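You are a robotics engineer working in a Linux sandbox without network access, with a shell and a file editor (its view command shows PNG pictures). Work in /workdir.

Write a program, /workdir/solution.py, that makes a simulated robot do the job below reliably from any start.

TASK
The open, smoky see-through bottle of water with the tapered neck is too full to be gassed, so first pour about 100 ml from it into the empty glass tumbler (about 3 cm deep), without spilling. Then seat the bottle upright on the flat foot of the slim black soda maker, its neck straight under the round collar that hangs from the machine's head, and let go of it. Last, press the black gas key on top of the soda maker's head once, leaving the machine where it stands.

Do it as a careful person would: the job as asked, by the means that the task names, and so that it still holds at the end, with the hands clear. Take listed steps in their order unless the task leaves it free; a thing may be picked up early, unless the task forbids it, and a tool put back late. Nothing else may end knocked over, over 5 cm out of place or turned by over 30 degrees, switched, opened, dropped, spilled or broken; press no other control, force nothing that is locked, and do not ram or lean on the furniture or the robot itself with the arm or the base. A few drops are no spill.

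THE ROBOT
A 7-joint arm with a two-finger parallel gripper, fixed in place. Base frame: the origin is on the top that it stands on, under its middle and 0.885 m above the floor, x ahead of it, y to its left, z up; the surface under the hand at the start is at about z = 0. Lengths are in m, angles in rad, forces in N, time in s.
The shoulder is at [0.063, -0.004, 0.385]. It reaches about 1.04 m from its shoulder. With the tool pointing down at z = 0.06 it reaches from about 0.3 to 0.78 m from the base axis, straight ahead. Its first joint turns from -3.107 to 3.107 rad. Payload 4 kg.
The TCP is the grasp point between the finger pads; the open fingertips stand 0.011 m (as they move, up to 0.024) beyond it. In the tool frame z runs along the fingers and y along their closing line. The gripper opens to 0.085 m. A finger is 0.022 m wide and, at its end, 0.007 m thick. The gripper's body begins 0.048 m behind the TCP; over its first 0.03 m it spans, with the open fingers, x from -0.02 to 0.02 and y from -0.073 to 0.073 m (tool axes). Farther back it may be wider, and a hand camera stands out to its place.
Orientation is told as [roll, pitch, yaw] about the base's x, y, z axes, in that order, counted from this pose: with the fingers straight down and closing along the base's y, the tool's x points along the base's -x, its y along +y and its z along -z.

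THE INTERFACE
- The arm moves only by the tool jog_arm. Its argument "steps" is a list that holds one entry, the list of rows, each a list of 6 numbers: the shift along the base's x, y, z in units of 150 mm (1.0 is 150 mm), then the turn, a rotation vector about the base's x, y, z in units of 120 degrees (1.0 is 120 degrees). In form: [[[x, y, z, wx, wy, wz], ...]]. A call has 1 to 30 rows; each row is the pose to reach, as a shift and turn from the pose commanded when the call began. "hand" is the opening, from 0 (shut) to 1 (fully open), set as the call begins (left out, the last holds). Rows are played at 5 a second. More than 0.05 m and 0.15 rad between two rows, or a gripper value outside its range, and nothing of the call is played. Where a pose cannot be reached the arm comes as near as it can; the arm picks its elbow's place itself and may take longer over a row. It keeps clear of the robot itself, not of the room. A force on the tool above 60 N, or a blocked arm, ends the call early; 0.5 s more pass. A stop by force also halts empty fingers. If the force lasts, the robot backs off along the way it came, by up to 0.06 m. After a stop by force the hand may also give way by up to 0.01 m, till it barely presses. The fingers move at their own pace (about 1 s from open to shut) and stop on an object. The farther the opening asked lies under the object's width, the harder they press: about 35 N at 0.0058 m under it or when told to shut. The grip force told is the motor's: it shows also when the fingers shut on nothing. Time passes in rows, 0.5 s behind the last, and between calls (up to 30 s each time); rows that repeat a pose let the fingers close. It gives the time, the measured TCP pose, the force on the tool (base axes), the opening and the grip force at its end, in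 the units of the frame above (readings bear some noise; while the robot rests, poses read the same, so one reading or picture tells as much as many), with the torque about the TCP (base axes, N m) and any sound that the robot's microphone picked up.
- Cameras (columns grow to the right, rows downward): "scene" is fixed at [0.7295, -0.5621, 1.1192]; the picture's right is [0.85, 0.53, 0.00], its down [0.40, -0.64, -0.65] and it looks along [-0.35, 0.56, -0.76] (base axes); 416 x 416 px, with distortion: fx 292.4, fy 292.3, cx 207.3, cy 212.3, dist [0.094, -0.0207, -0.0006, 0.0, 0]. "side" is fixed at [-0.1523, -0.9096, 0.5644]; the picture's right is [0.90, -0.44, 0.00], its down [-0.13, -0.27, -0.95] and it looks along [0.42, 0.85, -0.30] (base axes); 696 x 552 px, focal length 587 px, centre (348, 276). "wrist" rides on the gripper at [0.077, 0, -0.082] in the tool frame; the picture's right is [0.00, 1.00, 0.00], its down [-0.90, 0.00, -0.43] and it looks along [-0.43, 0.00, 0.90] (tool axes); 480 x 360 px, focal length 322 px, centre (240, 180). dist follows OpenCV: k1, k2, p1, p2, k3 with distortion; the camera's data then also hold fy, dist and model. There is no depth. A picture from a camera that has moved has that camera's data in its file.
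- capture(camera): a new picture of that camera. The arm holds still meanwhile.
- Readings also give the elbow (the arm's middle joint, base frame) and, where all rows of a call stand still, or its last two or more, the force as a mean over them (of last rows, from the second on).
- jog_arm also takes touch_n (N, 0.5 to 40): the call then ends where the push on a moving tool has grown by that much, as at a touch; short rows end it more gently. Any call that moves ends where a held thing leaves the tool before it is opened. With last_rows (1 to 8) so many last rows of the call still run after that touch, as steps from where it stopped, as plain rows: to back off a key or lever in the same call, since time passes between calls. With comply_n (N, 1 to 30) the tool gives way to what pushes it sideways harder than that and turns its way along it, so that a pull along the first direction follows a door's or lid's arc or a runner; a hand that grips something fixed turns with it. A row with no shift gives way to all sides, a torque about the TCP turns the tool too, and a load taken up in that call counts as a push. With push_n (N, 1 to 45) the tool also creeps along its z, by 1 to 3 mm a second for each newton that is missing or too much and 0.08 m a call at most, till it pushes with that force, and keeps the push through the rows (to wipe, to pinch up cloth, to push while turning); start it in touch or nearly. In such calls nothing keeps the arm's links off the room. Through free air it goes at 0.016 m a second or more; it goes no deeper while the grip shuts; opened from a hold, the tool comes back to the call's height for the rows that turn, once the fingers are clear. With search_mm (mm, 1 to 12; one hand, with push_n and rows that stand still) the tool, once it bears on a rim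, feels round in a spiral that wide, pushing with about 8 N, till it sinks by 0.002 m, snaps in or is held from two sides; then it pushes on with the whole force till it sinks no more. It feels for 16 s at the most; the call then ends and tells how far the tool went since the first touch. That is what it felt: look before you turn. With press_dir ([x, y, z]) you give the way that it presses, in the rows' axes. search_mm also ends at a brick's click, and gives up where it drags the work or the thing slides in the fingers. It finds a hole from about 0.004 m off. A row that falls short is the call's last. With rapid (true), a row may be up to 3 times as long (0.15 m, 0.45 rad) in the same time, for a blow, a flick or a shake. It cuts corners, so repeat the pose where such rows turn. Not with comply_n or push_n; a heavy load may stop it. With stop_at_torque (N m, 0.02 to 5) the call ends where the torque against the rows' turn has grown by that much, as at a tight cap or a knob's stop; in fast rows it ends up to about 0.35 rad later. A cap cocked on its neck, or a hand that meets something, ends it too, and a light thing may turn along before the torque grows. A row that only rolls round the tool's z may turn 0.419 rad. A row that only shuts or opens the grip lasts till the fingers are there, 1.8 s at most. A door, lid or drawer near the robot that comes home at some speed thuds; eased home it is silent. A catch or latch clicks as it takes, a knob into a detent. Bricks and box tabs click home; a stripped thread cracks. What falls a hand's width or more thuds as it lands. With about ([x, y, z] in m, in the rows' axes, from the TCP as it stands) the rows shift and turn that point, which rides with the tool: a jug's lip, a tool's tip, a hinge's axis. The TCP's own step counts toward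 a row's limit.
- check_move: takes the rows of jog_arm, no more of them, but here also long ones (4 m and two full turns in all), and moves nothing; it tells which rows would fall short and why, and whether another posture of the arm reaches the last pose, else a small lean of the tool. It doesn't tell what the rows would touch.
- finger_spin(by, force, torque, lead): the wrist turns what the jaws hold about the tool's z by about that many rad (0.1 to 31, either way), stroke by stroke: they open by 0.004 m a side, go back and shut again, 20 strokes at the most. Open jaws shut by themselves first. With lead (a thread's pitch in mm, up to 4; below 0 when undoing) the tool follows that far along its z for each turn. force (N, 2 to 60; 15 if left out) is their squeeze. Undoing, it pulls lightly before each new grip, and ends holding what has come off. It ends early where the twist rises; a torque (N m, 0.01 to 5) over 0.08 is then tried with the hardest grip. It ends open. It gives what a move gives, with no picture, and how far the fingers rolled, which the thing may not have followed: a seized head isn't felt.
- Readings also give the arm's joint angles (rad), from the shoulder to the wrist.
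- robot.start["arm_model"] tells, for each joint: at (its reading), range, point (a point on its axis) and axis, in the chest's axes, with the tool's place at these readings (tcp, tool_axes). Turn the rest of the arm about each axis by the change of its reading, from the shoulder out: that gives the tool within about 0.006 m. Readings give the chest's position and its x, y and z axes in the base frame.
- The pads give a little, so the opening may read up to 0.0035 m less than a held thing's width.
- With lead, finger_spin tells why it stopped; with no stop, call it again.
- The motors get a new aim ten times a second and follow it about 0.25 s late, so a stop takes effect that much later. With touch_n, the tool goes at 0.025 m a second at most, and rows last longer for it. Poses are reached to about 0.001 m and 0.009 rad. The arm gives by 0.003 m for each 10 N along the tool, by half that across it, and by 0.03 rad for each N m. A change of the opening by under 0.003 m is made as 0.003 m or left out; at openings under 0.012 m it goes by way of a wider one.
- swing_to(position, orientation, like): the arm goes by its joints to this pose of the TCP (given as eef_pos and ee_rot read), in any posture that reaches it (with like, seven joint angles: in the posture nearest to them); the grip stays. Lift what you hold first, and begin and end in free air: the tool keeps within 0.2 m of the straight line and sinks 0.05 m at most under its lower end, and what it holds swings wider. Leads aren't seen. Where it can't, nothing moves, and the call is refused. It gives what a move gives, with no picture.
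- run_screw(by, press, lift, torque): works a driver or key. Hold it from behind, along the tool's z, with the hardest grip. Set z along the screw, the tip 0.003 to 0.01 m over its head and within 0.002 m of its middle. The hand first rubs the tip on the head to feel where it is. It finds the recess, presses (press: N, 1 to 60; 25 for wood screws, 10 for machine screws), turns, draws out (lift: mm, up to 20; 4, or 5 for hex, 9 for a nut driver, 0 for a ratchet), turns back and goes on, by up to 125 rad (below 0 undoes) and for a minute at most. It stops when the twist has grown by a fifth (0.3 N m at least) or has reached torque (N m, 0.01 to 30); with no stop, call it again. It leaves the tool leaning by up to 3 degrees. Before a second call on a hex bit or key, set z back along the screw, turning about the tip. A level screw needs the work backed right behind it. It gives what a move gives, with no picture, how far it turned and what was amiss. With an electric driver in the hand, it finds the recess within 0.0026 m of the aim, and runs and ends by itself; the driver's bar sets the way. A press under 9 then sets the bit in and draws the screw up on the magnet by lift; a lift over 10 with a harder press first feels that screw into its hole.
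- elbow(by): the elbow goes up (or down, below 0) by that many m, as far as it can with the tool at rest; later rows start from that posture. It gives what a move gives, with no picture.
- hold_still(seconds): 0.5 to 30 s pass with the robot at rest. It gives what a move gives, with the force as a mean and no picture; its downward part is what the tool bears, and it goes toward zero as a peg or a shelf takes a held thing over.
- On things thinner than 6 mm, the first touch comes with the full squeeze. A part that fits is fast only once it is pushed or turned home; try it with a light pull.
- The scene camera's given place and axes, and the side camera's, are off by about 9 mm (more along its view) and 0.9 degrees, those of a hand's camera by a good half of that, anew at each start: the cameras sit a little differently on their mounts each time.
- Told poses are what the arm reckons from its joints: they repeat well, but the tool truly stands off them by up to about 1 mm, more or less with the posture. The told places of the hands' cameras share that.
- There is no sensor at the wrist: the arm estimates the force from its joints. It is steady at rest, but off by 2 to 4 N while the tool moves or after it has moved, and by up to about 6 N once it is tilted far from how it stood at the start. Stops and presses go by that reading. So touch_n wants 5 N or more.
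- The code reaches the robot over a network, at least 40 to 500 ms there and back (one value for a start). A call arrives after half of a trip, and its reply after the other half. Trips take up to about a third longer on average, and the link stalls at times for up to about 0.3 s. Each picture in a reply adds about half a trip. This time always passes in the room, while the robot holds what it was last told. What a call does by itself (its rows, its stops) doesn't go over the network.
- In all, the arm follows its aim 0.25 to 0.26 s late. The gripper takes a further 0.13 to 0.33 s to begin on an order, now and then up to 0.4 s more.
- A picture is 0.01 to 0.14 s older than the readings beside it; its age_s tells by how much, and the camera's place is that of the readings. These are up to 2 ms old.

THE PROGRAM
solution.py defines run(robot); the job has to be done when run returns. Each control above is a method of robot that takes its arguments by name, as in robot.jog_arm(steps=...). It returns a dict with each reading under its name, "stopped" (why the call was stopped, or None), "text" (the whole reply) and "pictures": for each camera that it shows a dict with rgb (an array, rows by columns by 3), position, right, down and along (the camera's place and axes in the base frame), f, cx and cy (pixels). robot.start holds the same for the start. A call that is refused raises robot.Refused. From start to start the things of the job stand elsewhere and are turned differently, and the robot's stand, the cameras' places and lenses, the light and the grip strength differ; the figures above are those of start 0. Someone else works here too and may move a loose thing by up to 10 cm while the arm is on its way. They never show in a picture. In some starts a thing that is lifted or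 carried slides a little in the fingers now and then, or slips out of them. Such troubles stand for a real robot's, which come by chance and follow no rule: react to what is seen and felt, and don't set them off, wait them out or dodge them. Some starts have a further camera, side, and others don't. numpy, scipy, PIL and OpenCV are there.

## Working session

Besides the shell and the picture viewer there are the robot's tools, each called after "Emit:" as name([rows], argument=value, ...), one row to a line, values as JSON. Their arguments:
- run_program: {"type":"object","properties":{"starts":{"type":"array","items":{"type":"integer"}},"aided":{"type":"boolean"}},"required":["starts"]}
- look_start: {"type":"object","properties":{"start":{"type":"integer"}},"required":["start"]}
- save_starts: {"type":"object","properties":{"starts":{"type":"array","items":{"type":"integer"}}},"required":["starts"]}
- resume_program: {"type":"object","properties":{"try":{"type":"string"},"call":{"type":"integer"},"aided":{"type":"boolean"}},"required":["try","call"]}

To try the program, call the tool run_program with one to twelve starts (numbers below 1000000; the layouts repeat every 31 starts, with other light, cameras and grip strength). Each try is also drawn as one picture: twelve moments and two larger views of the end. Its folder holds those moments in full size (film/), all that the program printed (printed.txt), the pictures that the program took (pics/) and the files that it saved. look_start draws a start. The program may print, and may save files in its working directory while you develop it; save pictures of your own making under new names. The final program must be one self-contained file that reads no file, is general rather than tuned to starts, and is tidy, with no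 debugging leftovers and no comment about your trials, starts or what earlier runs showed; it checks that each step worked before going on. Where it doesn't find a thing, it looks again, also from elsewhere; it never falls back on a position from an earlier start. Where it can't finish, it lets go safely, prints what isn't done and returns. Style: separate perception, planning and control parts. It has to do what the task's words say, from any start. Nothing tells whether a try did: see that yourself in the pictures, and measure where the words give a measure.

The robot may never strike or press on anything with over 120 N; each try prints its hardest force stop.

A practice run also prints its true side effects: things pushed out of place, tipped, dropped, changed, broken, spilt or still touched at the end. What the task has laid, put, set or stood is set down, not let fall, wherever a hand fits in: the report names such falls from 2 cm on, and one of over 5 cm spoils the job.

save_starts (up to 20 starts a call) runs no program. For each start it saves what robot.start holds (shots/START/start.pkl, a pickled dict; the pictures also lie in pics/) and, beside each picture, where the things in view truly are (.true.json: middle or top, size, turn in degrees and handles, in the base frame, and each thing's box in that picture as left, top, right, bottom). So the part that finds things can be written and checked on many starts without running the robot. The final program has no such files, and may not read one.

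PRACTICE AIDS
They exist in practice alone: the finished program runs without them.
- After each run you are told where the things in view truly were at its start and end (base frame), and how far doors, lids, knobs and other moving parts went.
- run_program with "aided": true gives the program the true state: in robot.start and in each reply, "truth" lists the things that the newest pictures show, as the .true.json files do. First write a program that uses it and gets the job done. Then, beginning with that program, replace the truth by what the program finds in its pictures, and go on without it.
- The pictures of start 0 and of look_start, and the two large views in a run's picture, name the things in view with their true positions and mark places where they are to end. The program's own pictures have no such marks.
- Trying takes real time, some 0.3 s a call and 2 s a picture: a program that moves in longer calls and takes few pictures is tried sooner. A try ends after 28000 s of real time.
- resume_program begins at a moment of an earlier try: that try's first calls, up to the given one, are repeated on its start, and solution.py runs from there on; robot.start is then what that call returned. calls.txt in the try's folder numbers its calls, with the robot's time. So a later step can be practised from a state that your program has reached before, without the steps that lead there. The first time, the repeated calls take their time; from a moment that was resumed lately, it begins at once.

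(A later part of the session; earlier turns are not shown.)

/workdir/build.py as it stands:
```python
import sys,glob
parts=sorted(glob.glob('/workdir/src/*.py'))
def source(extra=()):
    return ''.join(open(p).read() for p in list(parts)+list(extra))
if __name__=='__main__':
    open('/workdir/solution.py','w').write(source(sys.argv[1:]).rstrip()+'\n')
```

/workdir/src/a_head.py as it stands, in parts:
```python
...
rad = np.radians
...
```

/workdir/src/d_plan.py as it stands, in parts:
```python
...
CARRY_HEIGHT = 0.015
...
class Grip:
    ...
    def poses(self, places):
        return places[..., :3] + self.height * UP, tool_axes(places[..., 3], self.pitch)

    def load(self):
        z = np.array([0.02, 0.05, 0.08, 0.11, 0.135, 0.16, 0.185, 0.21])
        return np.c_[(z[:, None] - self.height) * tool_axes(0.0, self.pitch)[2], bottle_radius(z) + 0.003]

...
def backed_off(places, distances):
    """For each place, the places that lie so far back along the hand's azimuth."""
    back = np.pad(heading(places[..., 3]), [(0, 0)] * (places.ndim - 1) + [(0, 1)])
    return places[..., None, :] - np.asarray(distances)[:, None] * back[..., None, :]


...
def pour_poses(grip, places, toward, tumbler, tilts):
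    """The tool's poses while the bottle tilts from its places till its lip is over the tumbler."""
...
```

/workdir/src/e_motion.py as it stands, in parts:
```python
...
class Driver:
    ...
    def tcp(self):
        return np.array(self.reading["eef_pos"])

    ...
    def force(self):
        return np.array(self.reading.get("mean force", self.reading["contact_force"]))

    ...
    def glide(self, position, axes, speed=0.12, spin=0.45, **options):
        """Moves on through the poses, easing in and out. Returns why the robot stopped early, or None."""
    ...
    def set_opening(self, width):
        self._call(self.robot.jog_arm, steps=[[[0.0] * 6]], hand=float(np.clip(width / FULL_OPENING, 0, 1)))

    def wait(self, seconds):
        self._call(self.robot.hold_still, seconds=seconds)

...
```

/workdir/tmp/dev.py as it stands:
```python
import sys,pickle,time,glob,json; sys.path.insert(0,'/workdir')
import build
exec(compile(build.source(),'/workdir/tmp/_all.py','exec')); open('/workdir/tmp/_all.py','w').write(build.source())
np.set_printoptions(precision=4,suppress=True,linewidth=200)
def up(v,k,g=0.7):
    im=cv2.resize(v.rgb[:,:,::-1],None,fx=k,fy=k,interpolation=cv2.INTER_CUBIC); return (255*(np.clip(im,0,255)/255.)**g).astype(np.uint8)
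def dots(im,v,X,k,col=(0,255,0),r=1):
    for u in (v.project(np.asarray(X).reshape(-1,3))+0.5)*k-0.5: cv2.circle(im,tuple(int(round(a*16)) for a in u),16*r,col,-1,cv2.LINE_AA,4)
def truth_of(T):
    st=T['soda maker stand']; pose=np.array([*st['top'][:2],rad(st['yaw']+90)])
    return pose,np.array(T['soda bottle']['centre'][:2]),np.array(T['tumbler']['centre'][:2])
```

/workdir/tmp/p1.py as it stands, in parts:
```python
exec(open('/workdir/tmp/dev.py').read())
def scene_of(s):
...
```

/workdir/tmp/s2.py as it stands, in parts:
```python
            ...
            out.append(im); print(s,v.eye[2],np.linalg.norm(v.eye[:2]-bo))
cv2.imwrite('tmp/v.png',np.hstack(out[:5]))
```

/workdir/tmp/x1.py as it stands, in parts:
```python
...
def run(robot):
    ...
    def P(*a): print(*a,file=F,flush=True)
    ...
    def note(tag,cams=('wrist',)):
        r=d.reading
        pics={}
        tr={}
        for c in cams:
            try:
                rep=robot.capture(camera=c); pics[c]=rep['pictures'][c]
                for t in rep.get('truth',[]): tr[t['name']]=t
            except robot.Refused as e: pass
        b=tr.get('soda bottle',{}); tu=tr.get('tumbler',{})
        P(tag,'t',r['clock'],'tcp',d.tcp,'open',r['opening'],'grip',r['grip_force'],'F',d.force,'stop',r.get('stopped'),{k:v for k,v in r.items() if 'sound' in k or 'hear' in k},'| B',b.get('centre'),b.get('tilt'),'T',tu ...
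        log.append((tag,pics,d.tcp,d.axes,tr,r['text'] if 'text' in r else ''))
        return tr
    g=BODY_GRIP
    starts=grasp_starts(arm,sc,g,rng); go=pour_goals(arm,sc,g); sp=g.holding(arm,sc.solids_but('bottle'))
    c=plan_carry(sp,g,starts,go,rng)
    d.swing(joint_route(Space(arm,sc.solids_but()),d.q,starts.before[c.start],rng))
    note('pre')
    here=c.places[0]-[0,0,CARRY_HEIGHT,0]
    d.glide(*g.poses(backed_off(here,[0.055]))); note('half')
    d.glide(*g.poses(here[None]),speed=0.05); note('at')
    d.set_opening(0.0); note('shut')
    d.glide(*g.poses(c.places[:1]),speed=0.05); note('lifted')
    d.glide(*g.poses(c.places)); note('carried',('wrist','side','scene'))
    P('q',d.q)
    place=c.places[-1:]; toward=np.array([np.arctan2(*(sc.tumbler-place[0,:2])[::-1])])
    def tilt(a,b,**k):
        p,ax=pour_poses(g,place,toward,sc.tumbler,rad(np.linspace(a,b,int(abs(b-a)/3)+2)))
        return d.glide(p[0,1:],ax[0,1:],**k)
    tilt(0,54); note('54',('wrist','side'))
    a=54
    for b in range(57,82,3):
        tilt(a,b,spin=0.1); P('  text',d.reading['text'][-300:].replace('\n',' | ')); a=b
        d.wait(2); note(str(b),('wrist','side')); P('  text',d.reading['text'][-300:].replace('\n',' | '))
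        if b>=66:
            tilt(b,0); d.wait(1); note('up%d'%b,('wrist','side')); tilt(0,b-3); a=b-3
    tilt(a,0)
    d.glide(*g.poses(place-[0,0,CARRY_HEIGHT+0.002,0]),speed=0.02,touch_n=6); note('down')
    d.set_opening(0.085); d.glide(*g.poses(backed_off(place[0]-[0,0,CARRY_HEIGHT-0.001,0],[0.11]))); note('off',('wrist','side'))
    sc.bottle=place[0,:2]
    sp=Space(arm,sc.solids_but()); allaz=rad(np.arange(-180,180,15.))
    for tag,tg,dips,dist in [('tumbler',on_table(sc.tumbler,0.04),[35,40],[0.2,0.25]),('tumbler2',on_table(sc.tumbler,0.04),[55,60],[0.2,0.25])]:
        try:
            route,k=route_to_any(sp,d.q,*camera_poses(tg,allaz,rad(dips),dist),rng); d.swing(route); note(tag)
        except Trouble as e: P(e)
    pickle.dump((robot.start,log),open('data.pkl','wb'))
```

```bash
cd /workdir; cut -c1-330 runs/006_start0/log.txt; cat > tmp/s3.py <<'EOF'
exec(open('/workdir/tmp/dev.py').read())
start,log=pickle.load(open(f'runs/{sys.argv[1]}/data.pkl','rb'))
cam=sys.argv[2]; tags=sys.argv[3:]
ims=[]
for l in log:
    if cam in l[1] and (not tags or l[0] in tags):
        im=l[1][cam]['rgb'][:,:,::-1].copy(); im=(255*(im/255.)**0.75).astype(np.uint8); cv2.putText(im,l[0],(5,20),0,0.7,(0,255,0),2); ims.append(im)
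n=4 if cam=='wrist' else 3
while len(ims)%n: ims.append(ims[0]*0)
cv2.imwrite('tmp/v.png',np.vstack([np.hstack(ims[i:i+n]) for i in range(0,len(ims),n)]))
EOF
python tmp/s3.py 006_start0 wrist pre half at shut lifted carried 54 72 81 up66 up75 up78 up81 off tumbler tumbler2
```

```text
pre t 7.6 tcp [ 0.3434 -0.1226  0.0916] open 0.0852 grip 0.1 F [ 2.  -0.6 -0.7] stop None {} | B [0.334, -0.013, 0.111] 0 T [0.215, -0.318, 0.046]
half t 9.1 tcp [ 0.339  -0.0676  0.093 ] open 0.0852 grip 0.0 F [ 1.3 -3.  -2.4] stop None {} | B [0.334, -0.013, 0.111] 0 T [0.215, -0.318, 0.046]
at t 11.5 tcp [ 0.3342 -0.0134  0.0912] open 0.0852 grip 0.1 F [-1.1 -2.6 -1.4] stop None {} | B [0.334, -0.013, 0.111] 0 T [0.215, -0.318, 0.046]
shut t 13.4 tcp [ 0.3343 -0.0134  0.0912] open 0.074 grip 34.4 F [-1.1  -2.65 -1.07] stop None {} | B [0.334, -0.013, 0.111] 0 T [0.215, -0.318, 0.046]
lifted t 14.7 tcp [ 0.3334 -0.0129  0.1085] open 0.074 grip 20.4 F [-1.1 -1.6  0.3] stop None {} | B [0.334, -0.014, 0.111] 0 T [0.215, -0.318, 0.046]
carried t 20.5 tcp [ 0.1026 -0.2962  0.1087] open 0.074 grip 34.3 F [1.8 2.3 6.7] stop None {} | B [0.103, -0.297, 0.111] 0 T [0.215, -0.318, 0.046]
q [-2.297  1.461 -0.538  1.44  -0.136  1.487  2.562]
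54 t 24.7 tcp [ 0.0917 -0.2984  0.0992] open 0.074 grip 34.1 F [ 2.7 -1.3  6.4] stop None {} | B [0.095, -0.298, 0.101] 48 T [0.215, -0.318, 0.046]
  text ] | opening: 0.074 | grip_force: 33.9 | joint angles: [-1.85, 1.061, -0.23, 1.649, -0.051, 1.197, 1.847] | elbow: [-0.0459, -0.3509, 0.591] | joints allow a turn about the tool's z of: [5.934, -2.269] | chest position: [0.0, -0.0001, 0.3849] | chest axes: [[1.0, 0.0, 0.0], [0.0, 1.0, -0.0001], [0.0, 0.0001, 1.0]]
57 t 28.8 tcp [ 0.0869 -0.2952  0.096 ] open 0.074 grip 34.3 F [ 3.69 -2.15  6.19] stop None {} | B [0.09, -0.295, 0.098] 51 T [0.215, -0.318, 0.046]
  text ] | mean force: [3.69, -2.15, 6.19] | torque: [0.62, 0.16, 0.12] | opening: 0.074 | grip_force: 34.3 | joint angles: [-1.85, 1.065, -0.229, 1.646, -0.051, 1.203, 1.845] | elbow: [-0.046, -0.352, 0.5899] | chest position: [0.0, -0.0001, 0.3849] | chest axes: [[1.0, 0.0, 0.0], [0.0, 1.0, -0.0001], [0.0, 0.0001, 1.0]]
  text  0.0] | opening: 0.074 | grip_force: 34.3 | joint angles: [-1.817, 1.063, -0.206, 1.642, -0.038, 1.199, 1.805] | elbow: [-0.0351, -0.3553, 0.5911] | joints allow a turn about the tool's z of: [5.934, -2.443] | chest position: [0.0, -0.0001, 0.3849] | chest axes: [[1.0, 0.0, 0.0], [0.0, 1.0, 0.0], [0.0, 0.0, 1.0]]
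60 t 33.1 tcp [ 0.0838 -0.2948  0.0929] open 0.074 grip 34.8 F [ 1.01 -2.01  4.23] stop None {} | B [0.087, -0.295, 0.094] 54 T [0.215, -0.318, 0.046]
  text , 4.1] | mean force: [1.01, -2.01, 4.23] | torque: [0.42, 0.05, 0.0] | opening: 0.074 | grip_force: 34.8 | joint angles: [-1.817, 1.063, -0.206, 1.642, -0.038, 1.199, 1.805] | elbow: [-0.0351, -0.3553, 0.5911] | chest position: [0.0, -0.0001, 0.3849] | chest axes: [[1.0, 0.0, 0.0], [0.0, 1.0, 0.0], [0.0, 0.0, 1.0]]
  text 08, 0.16] | opening: 0.074 | grip_force: 34.1 | joint angles: [-1.792, 1.065, -0.187, 1.637, -0.031, 1.201, 1.768] | elbow: [-0.026, -0.357, 0.59] | joints allow a turn about the tool's z of: [5.934, -2.443] | chest position: [0.0, -0.0001, 0.3849] | chest axes: [[1.0, 0.0, 0.0], [0.0, 1.0, 0.0], [0.0, 0.0, 1.0]]
63 t 37.1 tcp [ 0.081  -0.2948  0.09  ] open 0.074 grip 33.4 F [ 1.57 -1.75  3.47] stop None {} | B [0.084, -0.295, 0.091] 57 T [0.215, -0.318, 0.046]
  text -1.8, 3.4] | mean force: [1.57, -1.75, 3.47] | torque: [0.47, 0.1, 0.16] | opening: 0.074 | grip_force: 33.4 | joint angles: [-1.791, 1.065, -0.187, 1.637, -0.031, 1.201, 1.768] | elbow: [-0.026, -0.357, 0.59] | chest position: [0.0, -0.0001, 0.3849] | chest axes: [[1.0, 0.0, 0.0], [0.0, 1.0, 0.0], [0.0, 0.0, 1.0]]
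  text -0.01] | opening: 0.074 | grip_force: 34.7 | joint angles: [-1.751, 1.066, -0.161, 1.637, -0.017, 1.192, 1.717] | elbow: [-0.0111, -0.3609, 0.5889] | joints allow a turn about the tool's z of: [5.76, -2.443] | chest position: [0.0, -0.0001, 0.3849] | chest axes: [[1.0, 0.0, 0.0], [0.0, 1.0, 0.0], [0.0, 0.0, 1.0]]
66 t 41.4 tcp [ 0.0787 -0.2935  0.0854] open 0.074 grip 34.2 F [-1.38 -0.7   0.8 ] stop None {} | B [0.082, -0.293, 0.086] 60 T [0.215, -0.318, 0.046]
  text  -0.6, 0.5] | mean force: [-1.38, -0.7, 0.8] | torque: [0.41, 0.05, -0.06] | opening: 0.074 | grip_force: 34.2 | joint angles: [-1.752, 1.065, -0.161, 1.641, -0.017, 1.19, 1.719] | elbow: [-0.011, -0.36, 0.59] | chest position: [0.0, -0.0001, 0.3849] | chest axes: [[1.0, 0.0, 0.0], [0.0, 1.0, 0.0], [0.0, 0.0, 1.0]]
up66 t 47.8 tcp [ 0.1014 -0.2965  0.11  ] open 0.0736 grip 34.0 F [0.62 2.38 7.04] stop None {} | B [0.102, -0.297, 0.114] 5 T [0.215, -0.318, 0.046]
  text  0.07] | opening: 0.0736 | grip_force: 33.8 | joint angles: [-1.735, 1.063, -0.148, 1.641, -0.007, 1.192, 1.689] | elbow: [-0.005, -0.3612, 0.5901] | joints allow a turn about the tool's z of: [5.76, -2.443] | chest position: [0.0, -0.0001, 0.3849] | chest axes: [[1.0, 0.0, 0.0], [0.0, 1.0, 0.0], [0.0, 0.0, 1.0]]
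69 t 57.7 tcp [ 0.0757 -0.293   0.0849] open 0.0736 grip 33.9 F [-1.11 -1.   -6.36] stop None {} | B [0.079, -0.293, 0.086] 63 T [0.215, -0.318, 0.046]
  text n force: [-1.11, -1.0, -6.36] | torque: [0.33, -0.16, 0.08] | opening: 0.0736 | grip_force: 33.9 | joint angles: [-1.735, 1.063, -0.148, 1.639, -0.007, 1.192, 1.689] | elbow: [-0.005, -0.3612, 0.5901] | chest position: [0.0, -0.0001, 0.3849] | chest axes: [[1.0, 0.0, 0.0], [0.0, 1.0, 0.0001], [0.0, -0.0001, 1.0]]
up69 t 64.1 tcp [ 0.101  -0.2978  0.1108] open 0.0736 grip 33.5 F [-0.17  0.68  2.91] stop None {} | B [0.102, -0.298, 0.115] 7 T [0.215, -0.318, 0.046]
  text 0.3, -0.06] | opening: 0.0736 | grip_force: 33.0 | joint angles: [-1.696, 1.038, -0.129, 1.642, 0.0, 1.211, 1.632] | elbow: [0.0089, -0.359, 0.599] | joints allow a turn about the tool's z of: [5.76, -2.443] | chest position: [0.0, -0.0001, 0.3849] | chest axes: [[1.0, 0.0, 0.0], [0.0, 1.0, 0.0], [0.0, 0.0, 1.0]]
72 t 74.0 tcp [ 0.0759 -0.2929  0.0946] open 0.0736 grip 33.5 F [-1.21 -0.71 -7.74] stop None {} | B [0.08, -0.293, 0.095] 67 T [0.215, -0.318, 0.046]
  text  -7.8] | mean force: [-1.21, -0.71, -7.74] | torque: [0.44, -0.29, -0.06] | opening: 0.0736 | grip_force: 33.5 | joint angles: [-1.698, 1.038, -0.129, 1.642, 0.0, 1.211, 1.632] | elbow: [0.0089, -0.359, 0.599] | chest position: [0.0, -0.0001, 0.3849] | chest axes: [[1.0, 0.0, 0.0], [0.0, 1.0, 0.0], [0.0, 0.0, 1.0]]
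up72 t 80.7 tcp [ 0.1015 -0.2963  0.1112] open 0.0732 grip 32.3 F [-0.49  2.25  6.62] stop None {} | B [0.103, -0.296, 0.115] 7 T [0.215, -0.318, 0.046]
  text .01] | opening: 0.0732 | grip_force: 31.7 | joint angles: [-1.66, 1.026, -0.11, 1.634, 0.014, 1.241, 1.585] | elbow: [0.0229, -0.357, 0.604] | joints allow a turn about the tool's z of: [5.76, -2.618] | chest position: [0.0, -0.0001, 0.3849] | chest axes: [[1.0, 0.0, 0.0], [0.0, 1.0, 0.0001], [0.0, -0.0001, 1.0]]
75 t 90.7 tcp [ 0.0748 -0.2937  0.1022] open 0.0732 grip 32.8 F [-0.33 -1.34 -6.52] stop None {} | B [0.078, -0.293, 0.102] 70 T [0.215, -0.318, 0.046]
  text 5] | mean force: [-0.33, -1.34, -6.52] | torque: [0.52, -0.16, 0.1] | opening: 0.0732 | grip_force: 32.8 | joint angles: [-1.66, 1.026, -0.11, 1.634, 0.014, 1.241, 1.585] | elbow: [0.023, -0.358, 0.603] | chest position: [0.0, -0.0001, 0.3849] | chest axes: [[1.0, 0.0, 0.0], [0.0, 1.0, 0.0001], [0.0, -0.0001, 1.0]]
up75 t 97.6 tcp [ 0.1012 -0.297   0.1105] open 0.0732 grip 32.6 F [ 0.   -0.34  4.37] stop None {} | B [0.103, -0.297, 0.114] 6 T [0.215, -0.318, 0.046]
  text 4] | opening: 0.0732 | grip_force: 31.8 | joint angles: [-1.632, 1.016, -0.093, 1.628, 0.019, 1.264, 1.539] | elbow: [0.0332, -0.356, 0.607] | joints allow a turn about the tool's z of: [5.76, -2.618] | chest position: [0.0, -0.0001, 0.3849] | chest axes: [[1.0, 0.0, 0.0], [0.0, 1.0, 0.0001], [0.0, -0.0001, 1.0]]
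78 t 107.8 tcp [ 0.0746 -0.2929  0.1091] open 0.0732 grip 32.2 F [-0.85 -1.05 -8.74] stop None {} | B [0.078, -0.292, 0.109] 74 T [0.215, -0.318, 0.046]
  text 8.8] | mean force: [-0.85, -1.05, -8.74] | torque: [0.51, -0.19, -0.15] | opening: 0.0732 | grip_force: 32.2 | joint angles: [-1.632, 1.018, -0.094, 1.628, 0.017, 1.264, 1.539] | elbow: [0.0332, -0.356, 0.607] | chest position: [0.0, -0.0001, 0.3849] | chest axes: [[1.0, 0.0, 0.0], [0.0, 1.0, 0.0], [0.0, 0.0, 1.0]]
up78 t 114.9 tcp [ 0.1016 -0.2981  0.1097] open 0.0732 grip 32.4 F [-0.67 -0.54  2.75] stop None {} | B [0.103, -0.298, 0.114] 5 T [0.215, -0.318, 0.046]
  text  | opening: 0.0732 | grip_force: 32.0 | joint angles: [-1.587, 1.007, -0.061, 1.623, 0.021, 1.286, 1.504] | elbow: [0.049, -0.3549, 0.6099] | joints allow a turn about the tool's z of: [5.585, -2.618] | chest position: [0.0, -0.0001, 0.3849] | chest axes: [[1.0, 0.0, 0.0], [0.0, 1.0, 0.0001], [0.0, -0.0001, 1.0]]
81 t 125.3 tcp [ 0.0737 -0.2931  0.1153] open 0.0732 grip 31.8 F [-1.14 -2.34 -6.22] stop None {} | B [0.078, -0.293, 0.115] 78 T [0.215, -0.318, 0.046]
  text an force: [-1.14, -2.34, -6.22] | torque: [0.64, -0.3, -0.02] | opening: 0.0732 | grip_force: 31.8 | joint angles: [-1.587, 1.007, -0.061, 1.623, 0.021, 1.286, 1.504] | elbow: [0.049, -0.3549, 0.6099] | chest position: [0.0, -0.0001, 0.3849] | chest axes: [[1.0, 0.0, 0.0], [0.0, 1.0, 0.0001], [0.0, -0.0001, 1.0]]
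up81 t 132.6 tcp [ 0.1014 -0.2985  0.1095] open 0.0732 grip 33.1 F [-0.26  0.85  4.12] stop None {} | B [0.103, -0.298, 0.113] 4 T [0.215, -0.318, 0.046]
down t 144.7 tcp [ 0.1015 -0.2974  0.1084] open 0.0732 grip 32.9 F [ 0.1 -0.8 -4.1] stop stopped in row 4: the force on the tool changed by as much as was asked; the commanded pose now lies on the row's line, as far along as the tool got {} | B [0.102, -0.297, 0.113] 3 T [0.215, -0.318, 0.046]
off t 148.1 tcp [ 0.0117 -0.3612  0.0926] open 0.0848 grip 0.1 F [ 3.6 -0.5  2.9] stop None {} | B [0.109, -0.292, 0.111] 0 T [0.215, -0.318, 0.046]
tumbler t 150.7 tcp [ 0.1226 -0.4109  0.1058] open 0.0848 grip 0.0 F [-2.2 -0.9 -0.4] stop None {} | B [0.109, -0.292, 0.111] 0 T [0.215, -0.318, 0.046]
tumbler2 t 152.3 tcp [ 0.1649 -0.4057  0.1462] open 0.0848 grip 0.1 F [ 0.  -0.6 -1.3] stop None {} | B [0.109, -0.292, 0.111] 0 T [0.215, -0.318, 0.046]
```

View /workdir/tmp/v.png

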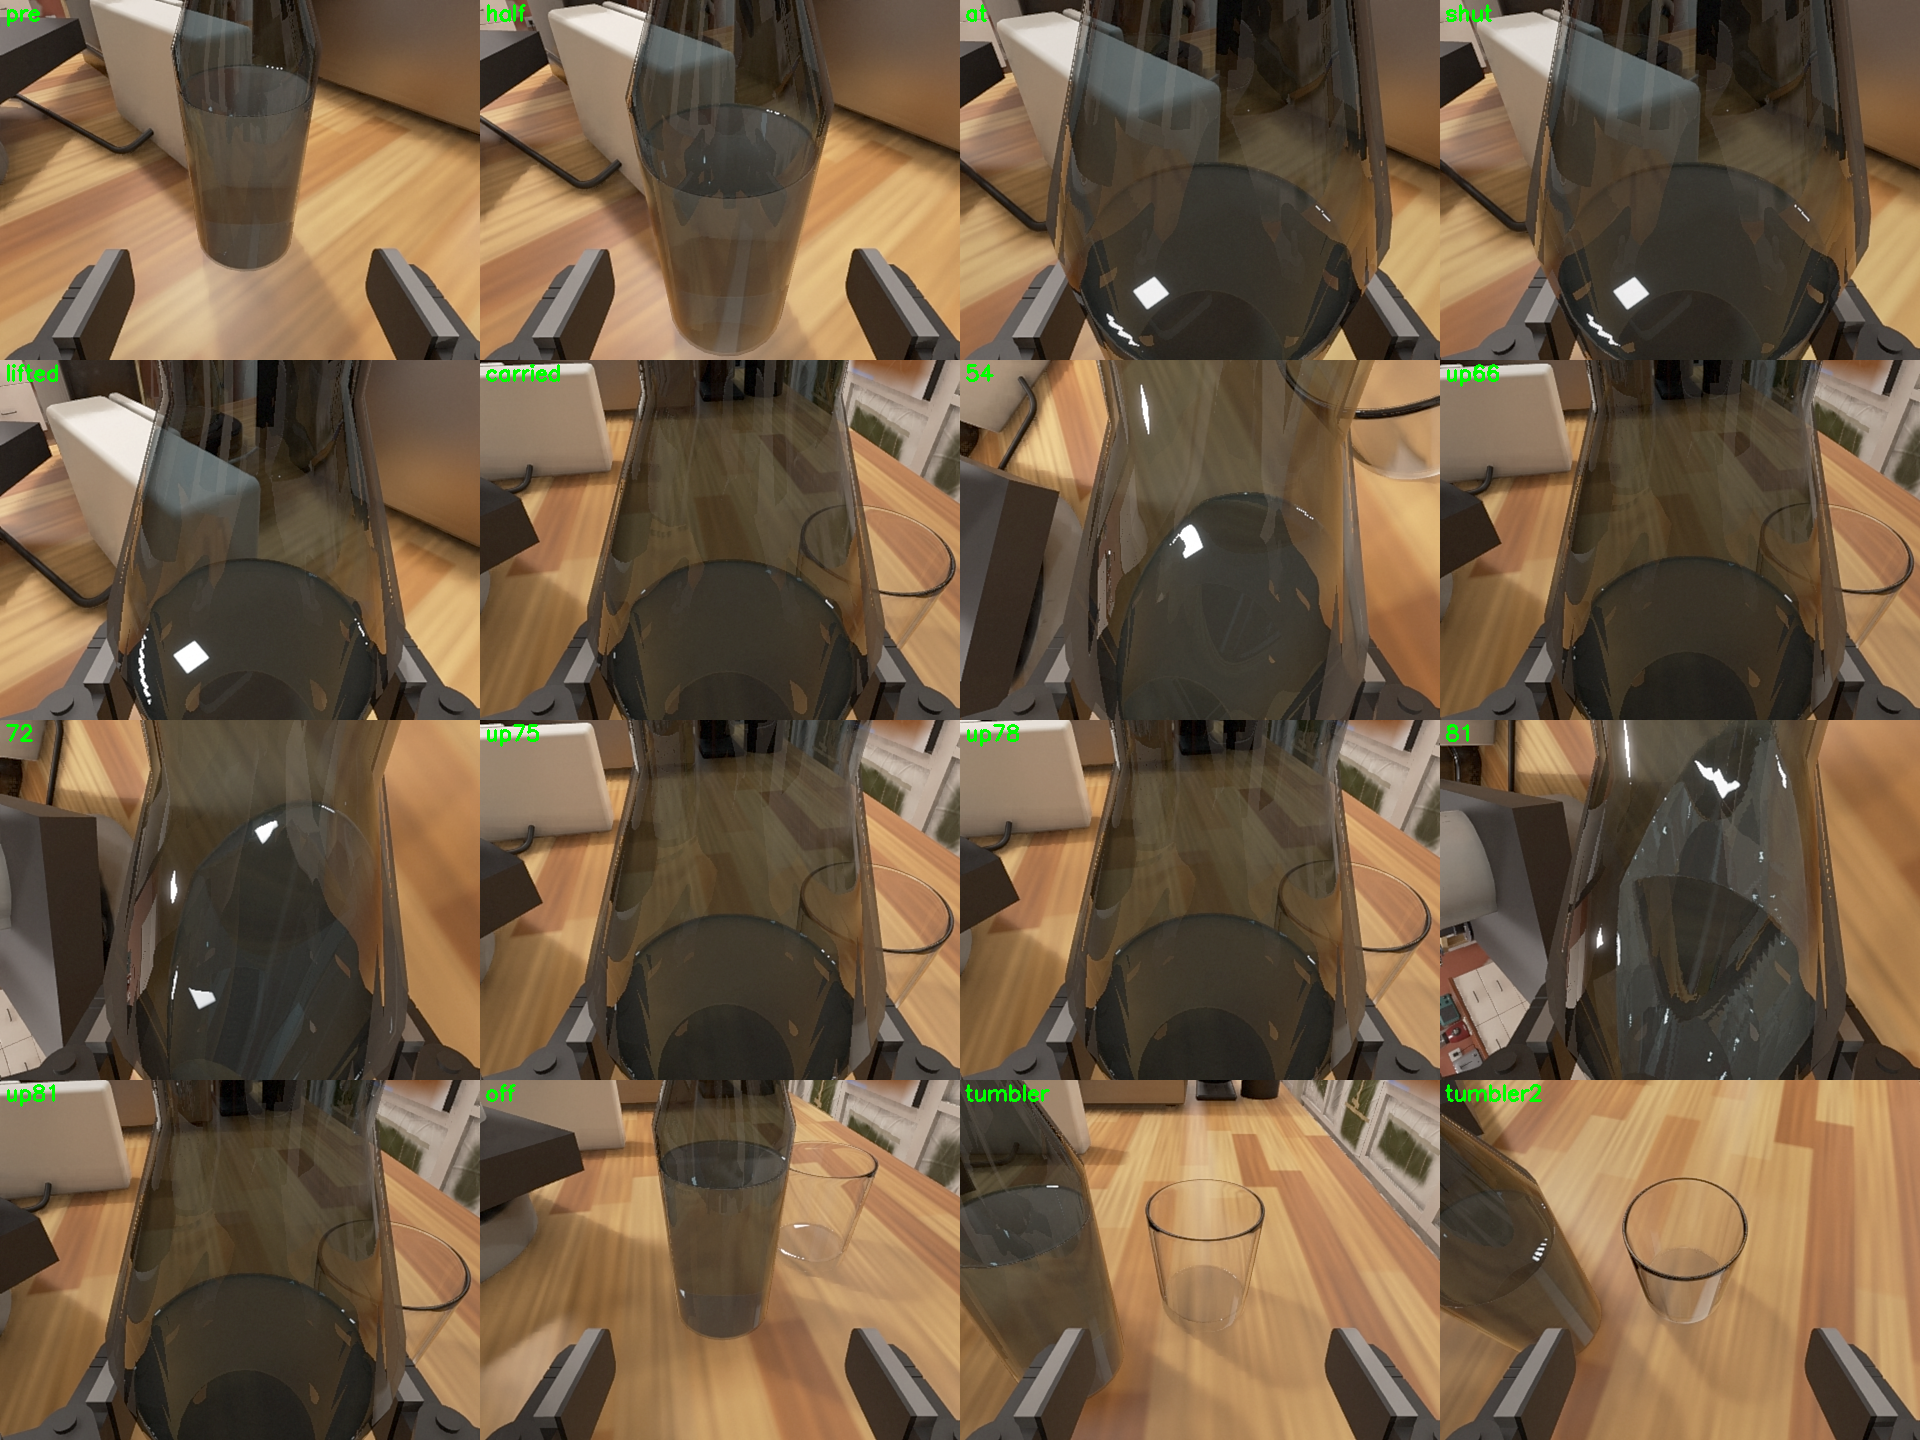

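```bash
cd /workdir; python - <<'EOF'
s=open('tmp/x1.py').read()
a=s.index("    d.glide(*g.poses(backed_off(here,[0.055])))"); b=s.index("    d.glide(*g.poses(place-[0,0,CARRY_HEIGHT+0.002")
s=s[:a]+'''    d.glide(*g.poses(backed_off(here,[0.055]))); note('half')
    for k in range(3):
        d.glide(*g.poses(here[None]),speed=0.05)
        d.set_opening(0.0); note('shut')
        d.glide(*g.poses(c.places[:1]),speed=0.05); tr=note('lifted')
        d.wait(1); tr=note('lifted2')
        if tr['soda bottle']['centre'][2]>0.123: break
        d.set_opening(0.085)
    d.glide(*g.poses(c.places)); note('carried',('wrist','scene'))
    place=c.places[-1:]; toward=np.array([np.arctan2(*(sc.tumbler-place[0,:2])[::-1])])
    def tilt(a,b,**k):
        p,ax=pour_poses(g,place,toward,sc.tumbler,rad(np.linspace(a,b,int(abs(b-a)/3)+2)))
        return d.glide(p[0,1:],ax[0,1:],**k)
    for b in (80,82,84):
        tilt(0,70); tilt(70,b,spin=0.1); P('  text',d.reading['text'][:200].replace('\\n',' | '))
        d.wait(1); note(str(b),('wrist','side')); d.wait(3); note(str(b)+'b',('wrist',)); P('  text',d.reading['text'][:200].replace('\\n',' | '))
        tilt(b,70,spin=0.2); tilt(70,0); d.wait(1); note('up%d'%b,('wrist',))
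'''+s[b:]
s=s.replace("P(tag,'t',r['clock'],'tcp',d.tcp,'open',r['opening'],'grip',r['grip_force'],'F',d.force,'stop',r.get('stopped'),","P(tag,r['clock'],'z %.4f'%d.tcp[2],'open',r['opening'],'grip',r['grip_force'],'Fz',d.force[2],(r.get('stopped') or '')[:40],")
s=s.replace("'| B',b.get('centre'),b.get('tilt'),'T',tu.get('centre'))","'| in hand',(1000*(np.array(b.get('centre',d.tcp))-d.tcp)@d.axes).round(),b.get('tilt'),'T',tu.get('centre',[0,0])[:2])")
open('tmp/x1.py','w').write(s)
EOF
python build.py tmp/x1.py
```

```text
(no output)
```

Emit:
run_program(starts=[0,1,2,3,5,6], aided=true)

```text
start 0: the program ran to its end; ended at 109 s after 67 calls; force stops 0; side effects: none; picture: runs/007_start0/film.png
truly, at the start (base frame, m): soda bottle middle [0.334, -0.013, 0.111], turned -90.0 degrees; tumbler middle [0.215, -0.318, 0.046], turned 178.0 degrees; soda maker stand top [0.733, 0.151, 0.016], turned -45.0 degrees; soda maker gas key middle [0.751, 0.168, 0.34], slid to -0.0 (shut 0.0, open 0.004); ice maker ice key middle [0.421, 0.407, 0.416], slid to -0.0 (shut 0.0, open 0.004); ice maker lid middle [0.603, 0.295, 0.407], turned to -0.0 degrees (shut 0.0, open 100.0); coffee machine lid middle [0.168, 0.387, 0.346], turned to -0.0 degrees (shut 0.0, open 100.0)
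truly, at the end (base frame, m): soda bottle middle [0.113, -0.29, 0.111], turned -146.0 degrees; tumbler middle [0.215, -0.318, 0.046], turned 178.0 degrees; soda maker stand top [0.733, 0.151, 0.016], turned -45.0 degrees; soda maker gas key middle [0.751, 0.168, 0.34], slid to -0.0 (shut 0.0, open 0.004)
truly, parts that move: soda maker gas key slides from 0 (shut) to 4 (open) mm: -0 at the start, -0 to -0 on the way, -0 at the end; ice maker ice key slides from 0 (shut) to 4 (open) mm: -0 at the start, -0 to -0 on the way, -0 at the end; ice maker lid turns from 0 (shut) to 100 (open) degrees: -0 at the start, -0 to -0 on the way, -0 at the end; coffee machine lid turns from 0 (shut) to 100 (open) degrees: -0 at the start, -0 to -0 on the way, -0 at the end; soda maker bottle collar slides from 0 (shut) to 30 (open) mm: 0 at the start, 0 to 0 on the way, 0 at the end

start 1: the program ran to its end; ended at 155 s after 73 calls; force stops 0; side effects: none; picture: runs/007_start1/film.png
truly, at the start (base frame, m): soda bottle middle [0.494, 0.035, 0.111], turned 130.0 degrees; tumbler middle [0.215, -0.351, 0.046], turned 51.0 degrees; soda maker stand top [0.733, 0.151, 0.016], turned -45.0 degrees; soda maker gas key middle [0.751, 0.168, 0.34], slid to -0.0 (shut 0.0, open 0.004); ice maker ice key middle [0.421, 0.407, 0.416], slid to -0.0 (shut 0.0, open 0.004); coffee machine lid middle [0.168, 0.387, 0.346], turned to -0.0 degrees (shut 0.0, open 100.0); ice maker lid middle [0.603, 0.295, 0.407], turned to -0.0 degrees (shut 0.0, open 100.0); coffee machine middle [0.172, 0.391, 0.167], turned 135.0 degrees; ice maker middle [0.548, 0.35, 0.205], turned 45.0 degrees; coffee jug middle [0.215, 0.434, 0.106], turned 45.0 degrees; ice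 maker plug middle [0.238, 0.182, 0.09], turned 135.0 degrees
truly, at the end (base frame, m): soda bottle middle [0.129, -0.297, 0.111], turned 78.0 degrees; tumbler middle [0.215, -0.351, 0.046], turned 51.0 degrees; soda maker stand top [0.733, 0.151, 0.016], turned -45.0 degrees; soda maker gas key middle [0.751, 0.168, 0.34], slid to -0.0 (shut 0.0, open 0.004)
truly, parts that move: soda maker gas key slides from 0 (shut) to 4 (open) mm: -0 at the start, -0 to -0 on the way, -0 at the end; ice maker ice key slides from 0 (shut) to 4 (open) mm: -0 at the start, -0 to -0 on the way, -0 at the end; coffee machine lid turns from 0 (shut) to 100 (open) degrees: -0 at the start, -0 to -0 on the way, -0 at the end; ice maker lid turns from 0 (shut) to 100 (open) degrees: -0 at the start, -0 to -0 on the way, -0 at the end; soda maker bottle collar slides from 0 (shut) to 30 (open) mm: 0 at the start, 0 to 0 on the way, 0 at the end

start 2: the program ran to its end; ended at 127 s after 64 calls; force stops 0; side effects: none; picture: runs/007_start2/film.png
truly, at the start (base frame, m): soda bottle middle [0.229, 0.429, 0.111], turned 1.0 degrees; tumbler middle [0.36, -0.029, 0.046], turned -174.0 degrees; soda maker stand top [0.312, 0.625, 0.016], turned 0.0 degrees; soda maker gas key middle [0.312, 0.65, 0.34], slid to -0.0 (shut 0.0, open 0.004)
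truly, at the end (base frame, m): soda bottle middle [0.462, -0.06, 0.111], turned -28.0 degrees; tumbler middle [0.36, -0.029, 0.046], turned -174.0 degrees; soda maker stand top [0.312, 0.625, 0.016], turned 0.0 degrees; soda maker gas key middle [0.312, 0.65, 0.34], slid to -0.0 (shut 0.0, open 0.004)
truly, parts that move: soda maker gas key slides from 0 (shut) to 4 (open) mm: -0 at the start, -0 to -0 on the way, -0 at the end; soda maker bottle collar slides from 0 (shut) to 30 (open) mm: 0 at the start, 0 to 0 on the way, 0 at the end; ice maker lid turns from 0 (shut) to 100 (open) degrees: -0 at the start, -0 to -0 on the way, -0 at the end

start 3: the program ran to its end; ended at 109 s after 63 calls; force stops 0; side effects: none; picture: runs/007_start3/film.png
truly, at the start (base frame, m): soda bottle middle [0.218, 0.429, 0.111], turned -72.0 degrees; tumbler middle [0.14, 0.276, 0.046], turned -116.0 degrees; soda maker stand top [0.486, 0.54, 0.016], turned -45.0 degrees; soda maker gas key middle [0.503, 0.557, 0.34], slid to -0.0 (shut 0.0, open 0.004); coffee machine lid middle [-0.079, 0.776, 0.346], turned to -0.0 degrees (shut 0.0, open 100.0)
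truly, at the end (base frame, m): soda bottle middle [0.202, 0.369, 0.111], turned -51.0 degrees; tumbler middle [0.14, 0.276, 0.046], turned -116.0 degrees; soda maker stand top [0.486, 0.54, 0.016], turned -45.0 degrees; soda maker gas key middle [0.503, 0.557, 0.34], slid to -0.0 (shut 0.0, open 0.004); coffee canister middle [0.567, 0.465, 0.1], turned 135.0 degrees; coffee canister lid middle [0.567, 0.465, 0.21], turned 135.0 degrees; soda maker bottle collar middle [0.486, 0.54, 0.269], slid to 0.0 (shut 0.0, open 0.03); ice maker plug middle [-0.009, 0.571, 0.09], turned 135.0 degrees
truly, parts that move: soda maker gas key slides from 0 (shut) to 4 (open) mm: -0 at the start, -0 to -0 on the way, -0 at the end; coffee machine lid turns from 0 (shut) to 100 (open) degrees: -0 at the start, -0 to -0 on the way, -0 at the end; ice maker lid turns from 0 (shut) to 100 (open) degrees: -0 at the start, -0 to -0 on the way, -0 at the end; ice maker ice key slides from 0 (shut) to 4 (open) mm: -0 at the start, -0 to -0 on the way, -0 at the end; soda maker bottle collar slides from 0 (shut) to 30 (open) mm: 0 at the start, 0 to 0 on the way, 0 at the end

start 5: the program ran to its end; ended at 144 s after 65 calls; force stops 0; side effects: none; picture: runs/007_start5/film.png
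truly, at the start (base frame, m): soda bottle middle [0.516, -0.02, 0.111], turned -29.0 degrees; tumbler middle [0.272, 0.287, 0.046], turned -51.0 degrees; soda maker stand top [0.775, 0.038, 0.016], turned -90.0 degrees; soda maker gas key middle [0.8, 0.038, 0.34], slid to -0.0 (shut 0.0, open 0.004)
truly, at the end (base frame, m): soda bottle middle [0.272, 0.171, 0.111], turned 31.0 degrees; tumbler middle [0.272, 0.287, 0.046], turned -51.0 degrees; soda maker stand top [0.775, 0.038, 0.016], turned -90.0 degrees; soda maker gas key middle [0.8, 0.038, 0.34], slid to -0.0 (shut 0.0, open 0.004); coffee machine middle [0.548, 0.605, 0.167], turned 90.0 degrees
truly, parts that move: soda maker gas key slides from 0 (shut) to 4 (open) mm: -0 at the start, -0 to -0 on the way, -0 at the end; soda maker bottle collar slides from 0 (shut) to 30 (open) mm: 0 at the start, 0 to 0 on the way, 0 at the end; ice maker ice key slides from 0 (shut) to 4 (open) mm: -0 at the start, -0 to -0 on the way, -0 at the end; coffee machine lid turns from 0 (shut) to 100 (open) degrees: -0 at the start, -0 to -0 on the way, -0 at the end; ice maker lid turns from 0 (shut) to 100 (open) degrees: -0 at the start, -0 to -0 on the way, -0 at the end

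start 6: the program ran to its end; ended at 122 s after 71 calls; force stops 0; side effects: none; picture: runs/007_start6/film.png
truly, at the start (base frame, m): soda bottle middle [0.374, 0.265, 0.111], turned -22.0 degrees; tumbler middle [0.029, 0.267, 0.046], turned 152.0 degrees; soda maker stand top [0.556, 0.61, 0.016], turned -45.0 degrees; soda maker gas key middle [0.574, 0.628, 0.34], slid to -0.0 (shut 0.0, open 0.004)
truly, at the end (base frame, m): soda bottle middle [0.019, 0.378, 0.111], turned 65.0 degrees; tumbler middle [0.029, 0.267, 0.046], turned 152.0 degrees; soda maker stand top [0.556, 0.61, 0.016], turned -45.0 degrees; soda maker gas key middle [0.574, 0.628, 0.34], slid to -0.0 (shut 0.0, open 0.004); ice maker plug middle [0.061, 0.641, 0.09], turned 135.0 degrees
truly, parts that move: soda maker gas key slides from 0 (shut) to 4 (open) mm: -0 at the start, -0 to -0 on the way, -0 at the end; ice maker lid turns from 0 (shut) to 100 (open) degrees: -0 at the start, -0 to -0 on the way, -0 at the end; soda maker bottle collar slides from 0 (shut) to 30 (open) mm: 0 at the start, 0 to 0 on the way, 0 at the end; ice maker ice key slides from 0 (shut) to 4 (open) mm: -0 at the start, -0 to -0 on the way, -0 at the end
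```

```bash
cd /workdir; for s in 0 1 2 3 5 6; do echo == $s; grep -v "text" runs/007_start$s/log.txt | cut -c1-150 | sed 's/ T .*//; s/{} | in hand//' | grep -v -E "^(pre|half|tumbler|8.b|off)"; done; grep text runs/007_start3/log.txt | tail -3
```

```text
== 0
shut 13.4 z 0.0921 open 0.074 grip 34.2 Fz -1.26   [18. -0. -4.] 0
lifted 15.6 z 0.1074 open 0.0732 grip 34.5 Fz 1.6   [ 4.  1. -0.] 0
lifted2 17.2 z 0.1074 open 0.0732 grip 34.2 Fz 1.83   [ 4.  1. -0.] 0
shut 21.5 z 0.0913 open 0.0728 grip 34.7 Fz 0.48   [20.  1. -3.] 0
lifted 22.7 z 0.1071 open 0.0728 grip 34.7 Fz -7.3   [19.  0. -4.] 0
lifted2 24.4 z 0.1073 open 0.0728 grip 34.1 Fz -7.43   [19.  0. -4.] 0
carried 30.0 z 0.1079 open 0.0744 grip 34.4 Fz 4.3   [4. 0. 3.] 0
80 40.2 z 0.1146 open 0.0744 grip 34.5 Fz -8.06   [ 4. -0.  1.] 71
up80 52.9 z 0.1109 open 0.0744 grip 34.6 Fz 7.05   [3. 0. 0.] 6
82 63.6 z 0.1125 open 0.074 grip 34.8 Fz -8.12   [ 7. -0.  1.] 65
up82 76.2 z 0.1106 open 0.0732 grip 34.5 Fz 9.02   [5. 0. 1.] 10
84 87.6 z 0.1228 open 0.0732 grip 34.9 Fz -8.03   [ 5. -0.  1.] 78
up84 100.4 z 0.1099 open 0.0732 grip 34.3 Fz 4.81   [5. 0. 1.] 8
down 101.8 z 0.1093 open 0.0732 grip 34.8 Fz -3.3 stopped in row 4: the force on the tool   [5. 0. 1.] 7
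== 1
shut 22.5 z 0.0921 open 0.0733 grip 22.5 Fz -0.29   [19. -0. -4.] 0
lifted 24.5 z 0.1072 open 0.0733 grip 22.5 Fz -5.7   [19. -0. -3.] 1
lifted2 26.9 z 0.1070 open 0.0733 grip 22.7 Fz -5.77   [19.  0. -3.] 1
carried 37.7 z 0.1074 open 0.0729 grip 21.7 Fz -5.3   [11. -0. -3.] 3
80 50.2 z 0.1137 open 0.0729 grip 21.8 Fz -7.01   [10. -0. -3.] 69
up80 65.2 z 0.1070 open 0.0729 grip 22.1 Fz -4.97   [10. -0. -3.] 16
82 77.3 z 0.1183 open 0.0729 grip 22.5 Fz -6.18   [ 9. -0. -3.] 71
up82 92.8 z 0.1077 open 0.0729 grip 21.8 Fz -5.3   [ 9.  0. -2.] 15
84 105.5 z 0.1226 open 0.0729 grip 22.0 Fz -6.33   [10. -0. -2.] 73
up84 121.1 z 0.1070 open 0.0729 grip 21.6 Fz -4.97   [10.  1. -2.] 15
down 123.3 z 0.1069 open 0.0729 grip 21.9 Fz -3.6 stopped in row 3: the force on the tool   [10. -0. -2.] 15
== 2
shut 20.7 z 0.0915 open 0.0728 grip 24.6 Fz 0.84   [19. -0. -4.] 0
lifted 22.4 z 0.1070 open 0.0728 grip 24.9 Fz -3.2   [19.  0. -3.] 0
lifted2 24.5 z 0.1069 open 0.0728 grip 24.3 Fz -3.32   [19.  1. -3.] 0
carried 35.2 z 0.1072 open 0.0728 grip 24.8 Fz -4.0   [19. -0. -4.] 0
80 46.3 z 0.1136 open 0.0728 grip 24.4 Fz -4.13   [19.  0. -4.] 80
up80 60.0 z 0.1065 open 0.0728 grip 24.7 Fz -3.65   [19. -0. -4.] 0
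82 71.3 z 0.1180 open 0.0728 grip 24.8 Fz -4.87   [17.  1. -4.] 79
up82 85.2 z 0.1076 open 0.0728 grip 24.7 Fz -3.12   [18. -0. -5.] 6
84 97.2 z 0.1227 open 0.0728 grip 24.8 Fz -4.62   [17.  0. -5.] 81
up84 111.3 z 0.1073 open 0.0728 grip 25.3 Fz -4.42   [17.  1. -4.] 6
down 113.6 z 0.0961 open 0.0728 grip 25.3 Fz -2.4 stopped in row 6: the force on the tool   [18. -0. -4.] 6
== 3
shut 21.6 z 0.0914 open 0.0731 grip 29.8 Fz 2.21   [19.  0. -4.] 0
lifted 23.0 z 0.1070 open 0.0731 grip 29.6 Fz -3.2   [19. -0. -4.] 0
lifted2 24.8 z 0.1069 open 0.0731 grip 29.7 Fz -3.17   [19. -0. -4.] 0
carried 27.2 z 0.1073 open 0.0727 grip 29.3 Fz -3.0   [14. -0. -3.] 2
80 37.6 z 0.1138 open 0.0727 grip 29.3 Fz -4.6   [ 9. -1. -4.] 78
up80 50.4 z 0.1076 open 0.0727 grip 29.6 Fz -3.16   [ 8. -0. -4.] 6
82 61.3 z 0.1173 open 0.0727 grip 29.2 Fz -4.8   [ 8. -0. -4.] 80
up82 74.7 z 0.1081 open 0.0727 grip 29.4 Fz 3.76   [ 6. -0. -3.] 9
84 86.1 z 0.1227 open 0.0727 grip 29.2 Fz -3.7   [ 8. -1. -3.] 81
up84 99.5 z 0.1080 open 0.0727 grip 29.5 Fz 3.45   [ 6. -0. -3.] 8
down 101.1 z 0.1077 open 0.0727 grip 29.6 Fz 0.4 stopped in row 4: the force on the tool   [ 7. -1. -2.] 8
== 5
shut 26.1 z 0.0913 open 0.0741 grip 40.5 Fz -0.47   [19. -0. -4.] 0
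lifted 28.1 z 0.1072 open 0.0741 grip 40.7 Fz -4.6   [19. -0. -4.] 1
lifted2 30.4 z 0.1072 open 0.0741 grip 40.7 Fz -4.57   [19. -0. -4.] 1
carried 35.8 z 0.1067 open 0.0729 grip 37.1 Fz -1.5   [19.  0. -4.] 0
80 47.4 z 0.1134 open 0.0729 grip 36.9 Fz -3.25   [18. -0. -4.] 80
up80 61.9 z 0.1064 open 0.0729 grip 37.6 Fz -2.9   [18. -0. -4.] 0
82 73.6 z 0.1185 open 0.0729 grip 37.4 Fz -3.39   [18.  1. -5.] 82
up82 88.4 z 0.1067 open 0.0729 grip 37.2 Fz -1.45   [19.  0. -5.] 0
84 100.7 z 0.1225 open 0.0729 grip 36.9 Fz -3.21   [18.  0. -5.] 84
up84 115.7 z 0.1071 open 0.0729 grip 37.3 Fz -1.41   [18.  0. -5.] 0
down 118.5 z 0.0922 open 0.0729 grip 37.1 Fz 0.7 stopped in row 7: the force on the tool   [18. -1. -5.] 0
no free way to that pose
== 6
shut 21.3 z 0.0921 open 0.0739 grip 23.0 Fz -0.61   [18.  0. -4.] 0
lifted 22.6 z 0.1077 open 0.0745 grip 22.8 Fz -2.4   [ 3.  1. -0.] 0
lifted2 24.4 z 0.1077 open 0.0745 grip 22.6 Fz -3.26   [ 3.  1. -0.] 0
shut 29.4 z 0.0917 open 0.0739 grip 22.6 Fz 1.0   [19.  0. -5.] 0
lifted 30.9 z 0.1061 open 0.0739 grip 22.4 Fz -7.5   [19.  0. -5.] 0
lifted2 32.7 z 0.1061 open 0.0739 grip 23.1 Fz -7.46   [19.  0. -5.] 0
carried 41.2 z 0.1085 open 0.0732 grip 23.1 Fz 6.5   [4. 1. 0.] 1
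80 51.7 z 0.1135 open 0.0732 grip 23.3 Fz -6.42   [1. 1. 1.] 79
up80 64.2 z 0.1099 open 0.0732 grip 22.4 Fz 4.07   [2. 1. 0.] 1
82 75.2 z 0.1186 open 0.0732 grip 23.1 Fz -6.24   [-2.  0.  2.] 80
up82 88.1 z 0.1155 open 0.0732 grip 22.6 Fz 14.14   [-2.  1.  2.] 3
84 99.8 z 0.1230 open 0.0732 grip 22.5 Fz -6.28   [ 6.  1. -1.] 82
up84 113.0 z 0.1097 open 0.0732 grip 22.3 Fz 3.1   [5. 1. 0.] 8
down 114.4 z 0.1095 open 0.0732 grip 22.5 Fz -2.9 stopped in row 3: the force on the tool   [ 6.  1. -0.] 8
  text clock: 65.4 | eef_pos: [0.2323, 0.386, 0.1173] | ee_rot: [1.284, 0.078, 0.653] | contact_force: [0.3, -1.8, -4.7] | mean force: [0.29, -1.75, -4.74] | torque: [0.0, 0.27, 0.17] | opening: 0.0727 | grip_force: 29.5 | 
  text clock: 84.5 | eef_pos: [0.2313, 0.3861, 0.1228] | ee_rot: [1.289, 0.044, 0.651] | contact_force: [-0.2, -0.9, -3.7] | torque: [-0.14, 0.09, 0.18] | opening: 0.0727 | grip_force: 29.2 | joint angles: [-0.044, 1.395,
  text clock: 90.1 | eef_pos: [0.2313, 0.3861, 0.1228] | ee_rot: [1.289, 0.044, 0.651] | contact_force: [-0.2, -0.9, -3.5] | mean force: [-0.18, -0.84, -3.58] | torque: [-0.14, 0.09, 0.19] | opening: 0.0727 | grip_force: 
```

```bash
cd /workdir; python tmp/s3.py 007_start3 wrist shut carried 80 80b up80 82 82b up82 84 up84 tumbler tumbler2
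```

```text
(no output)
```

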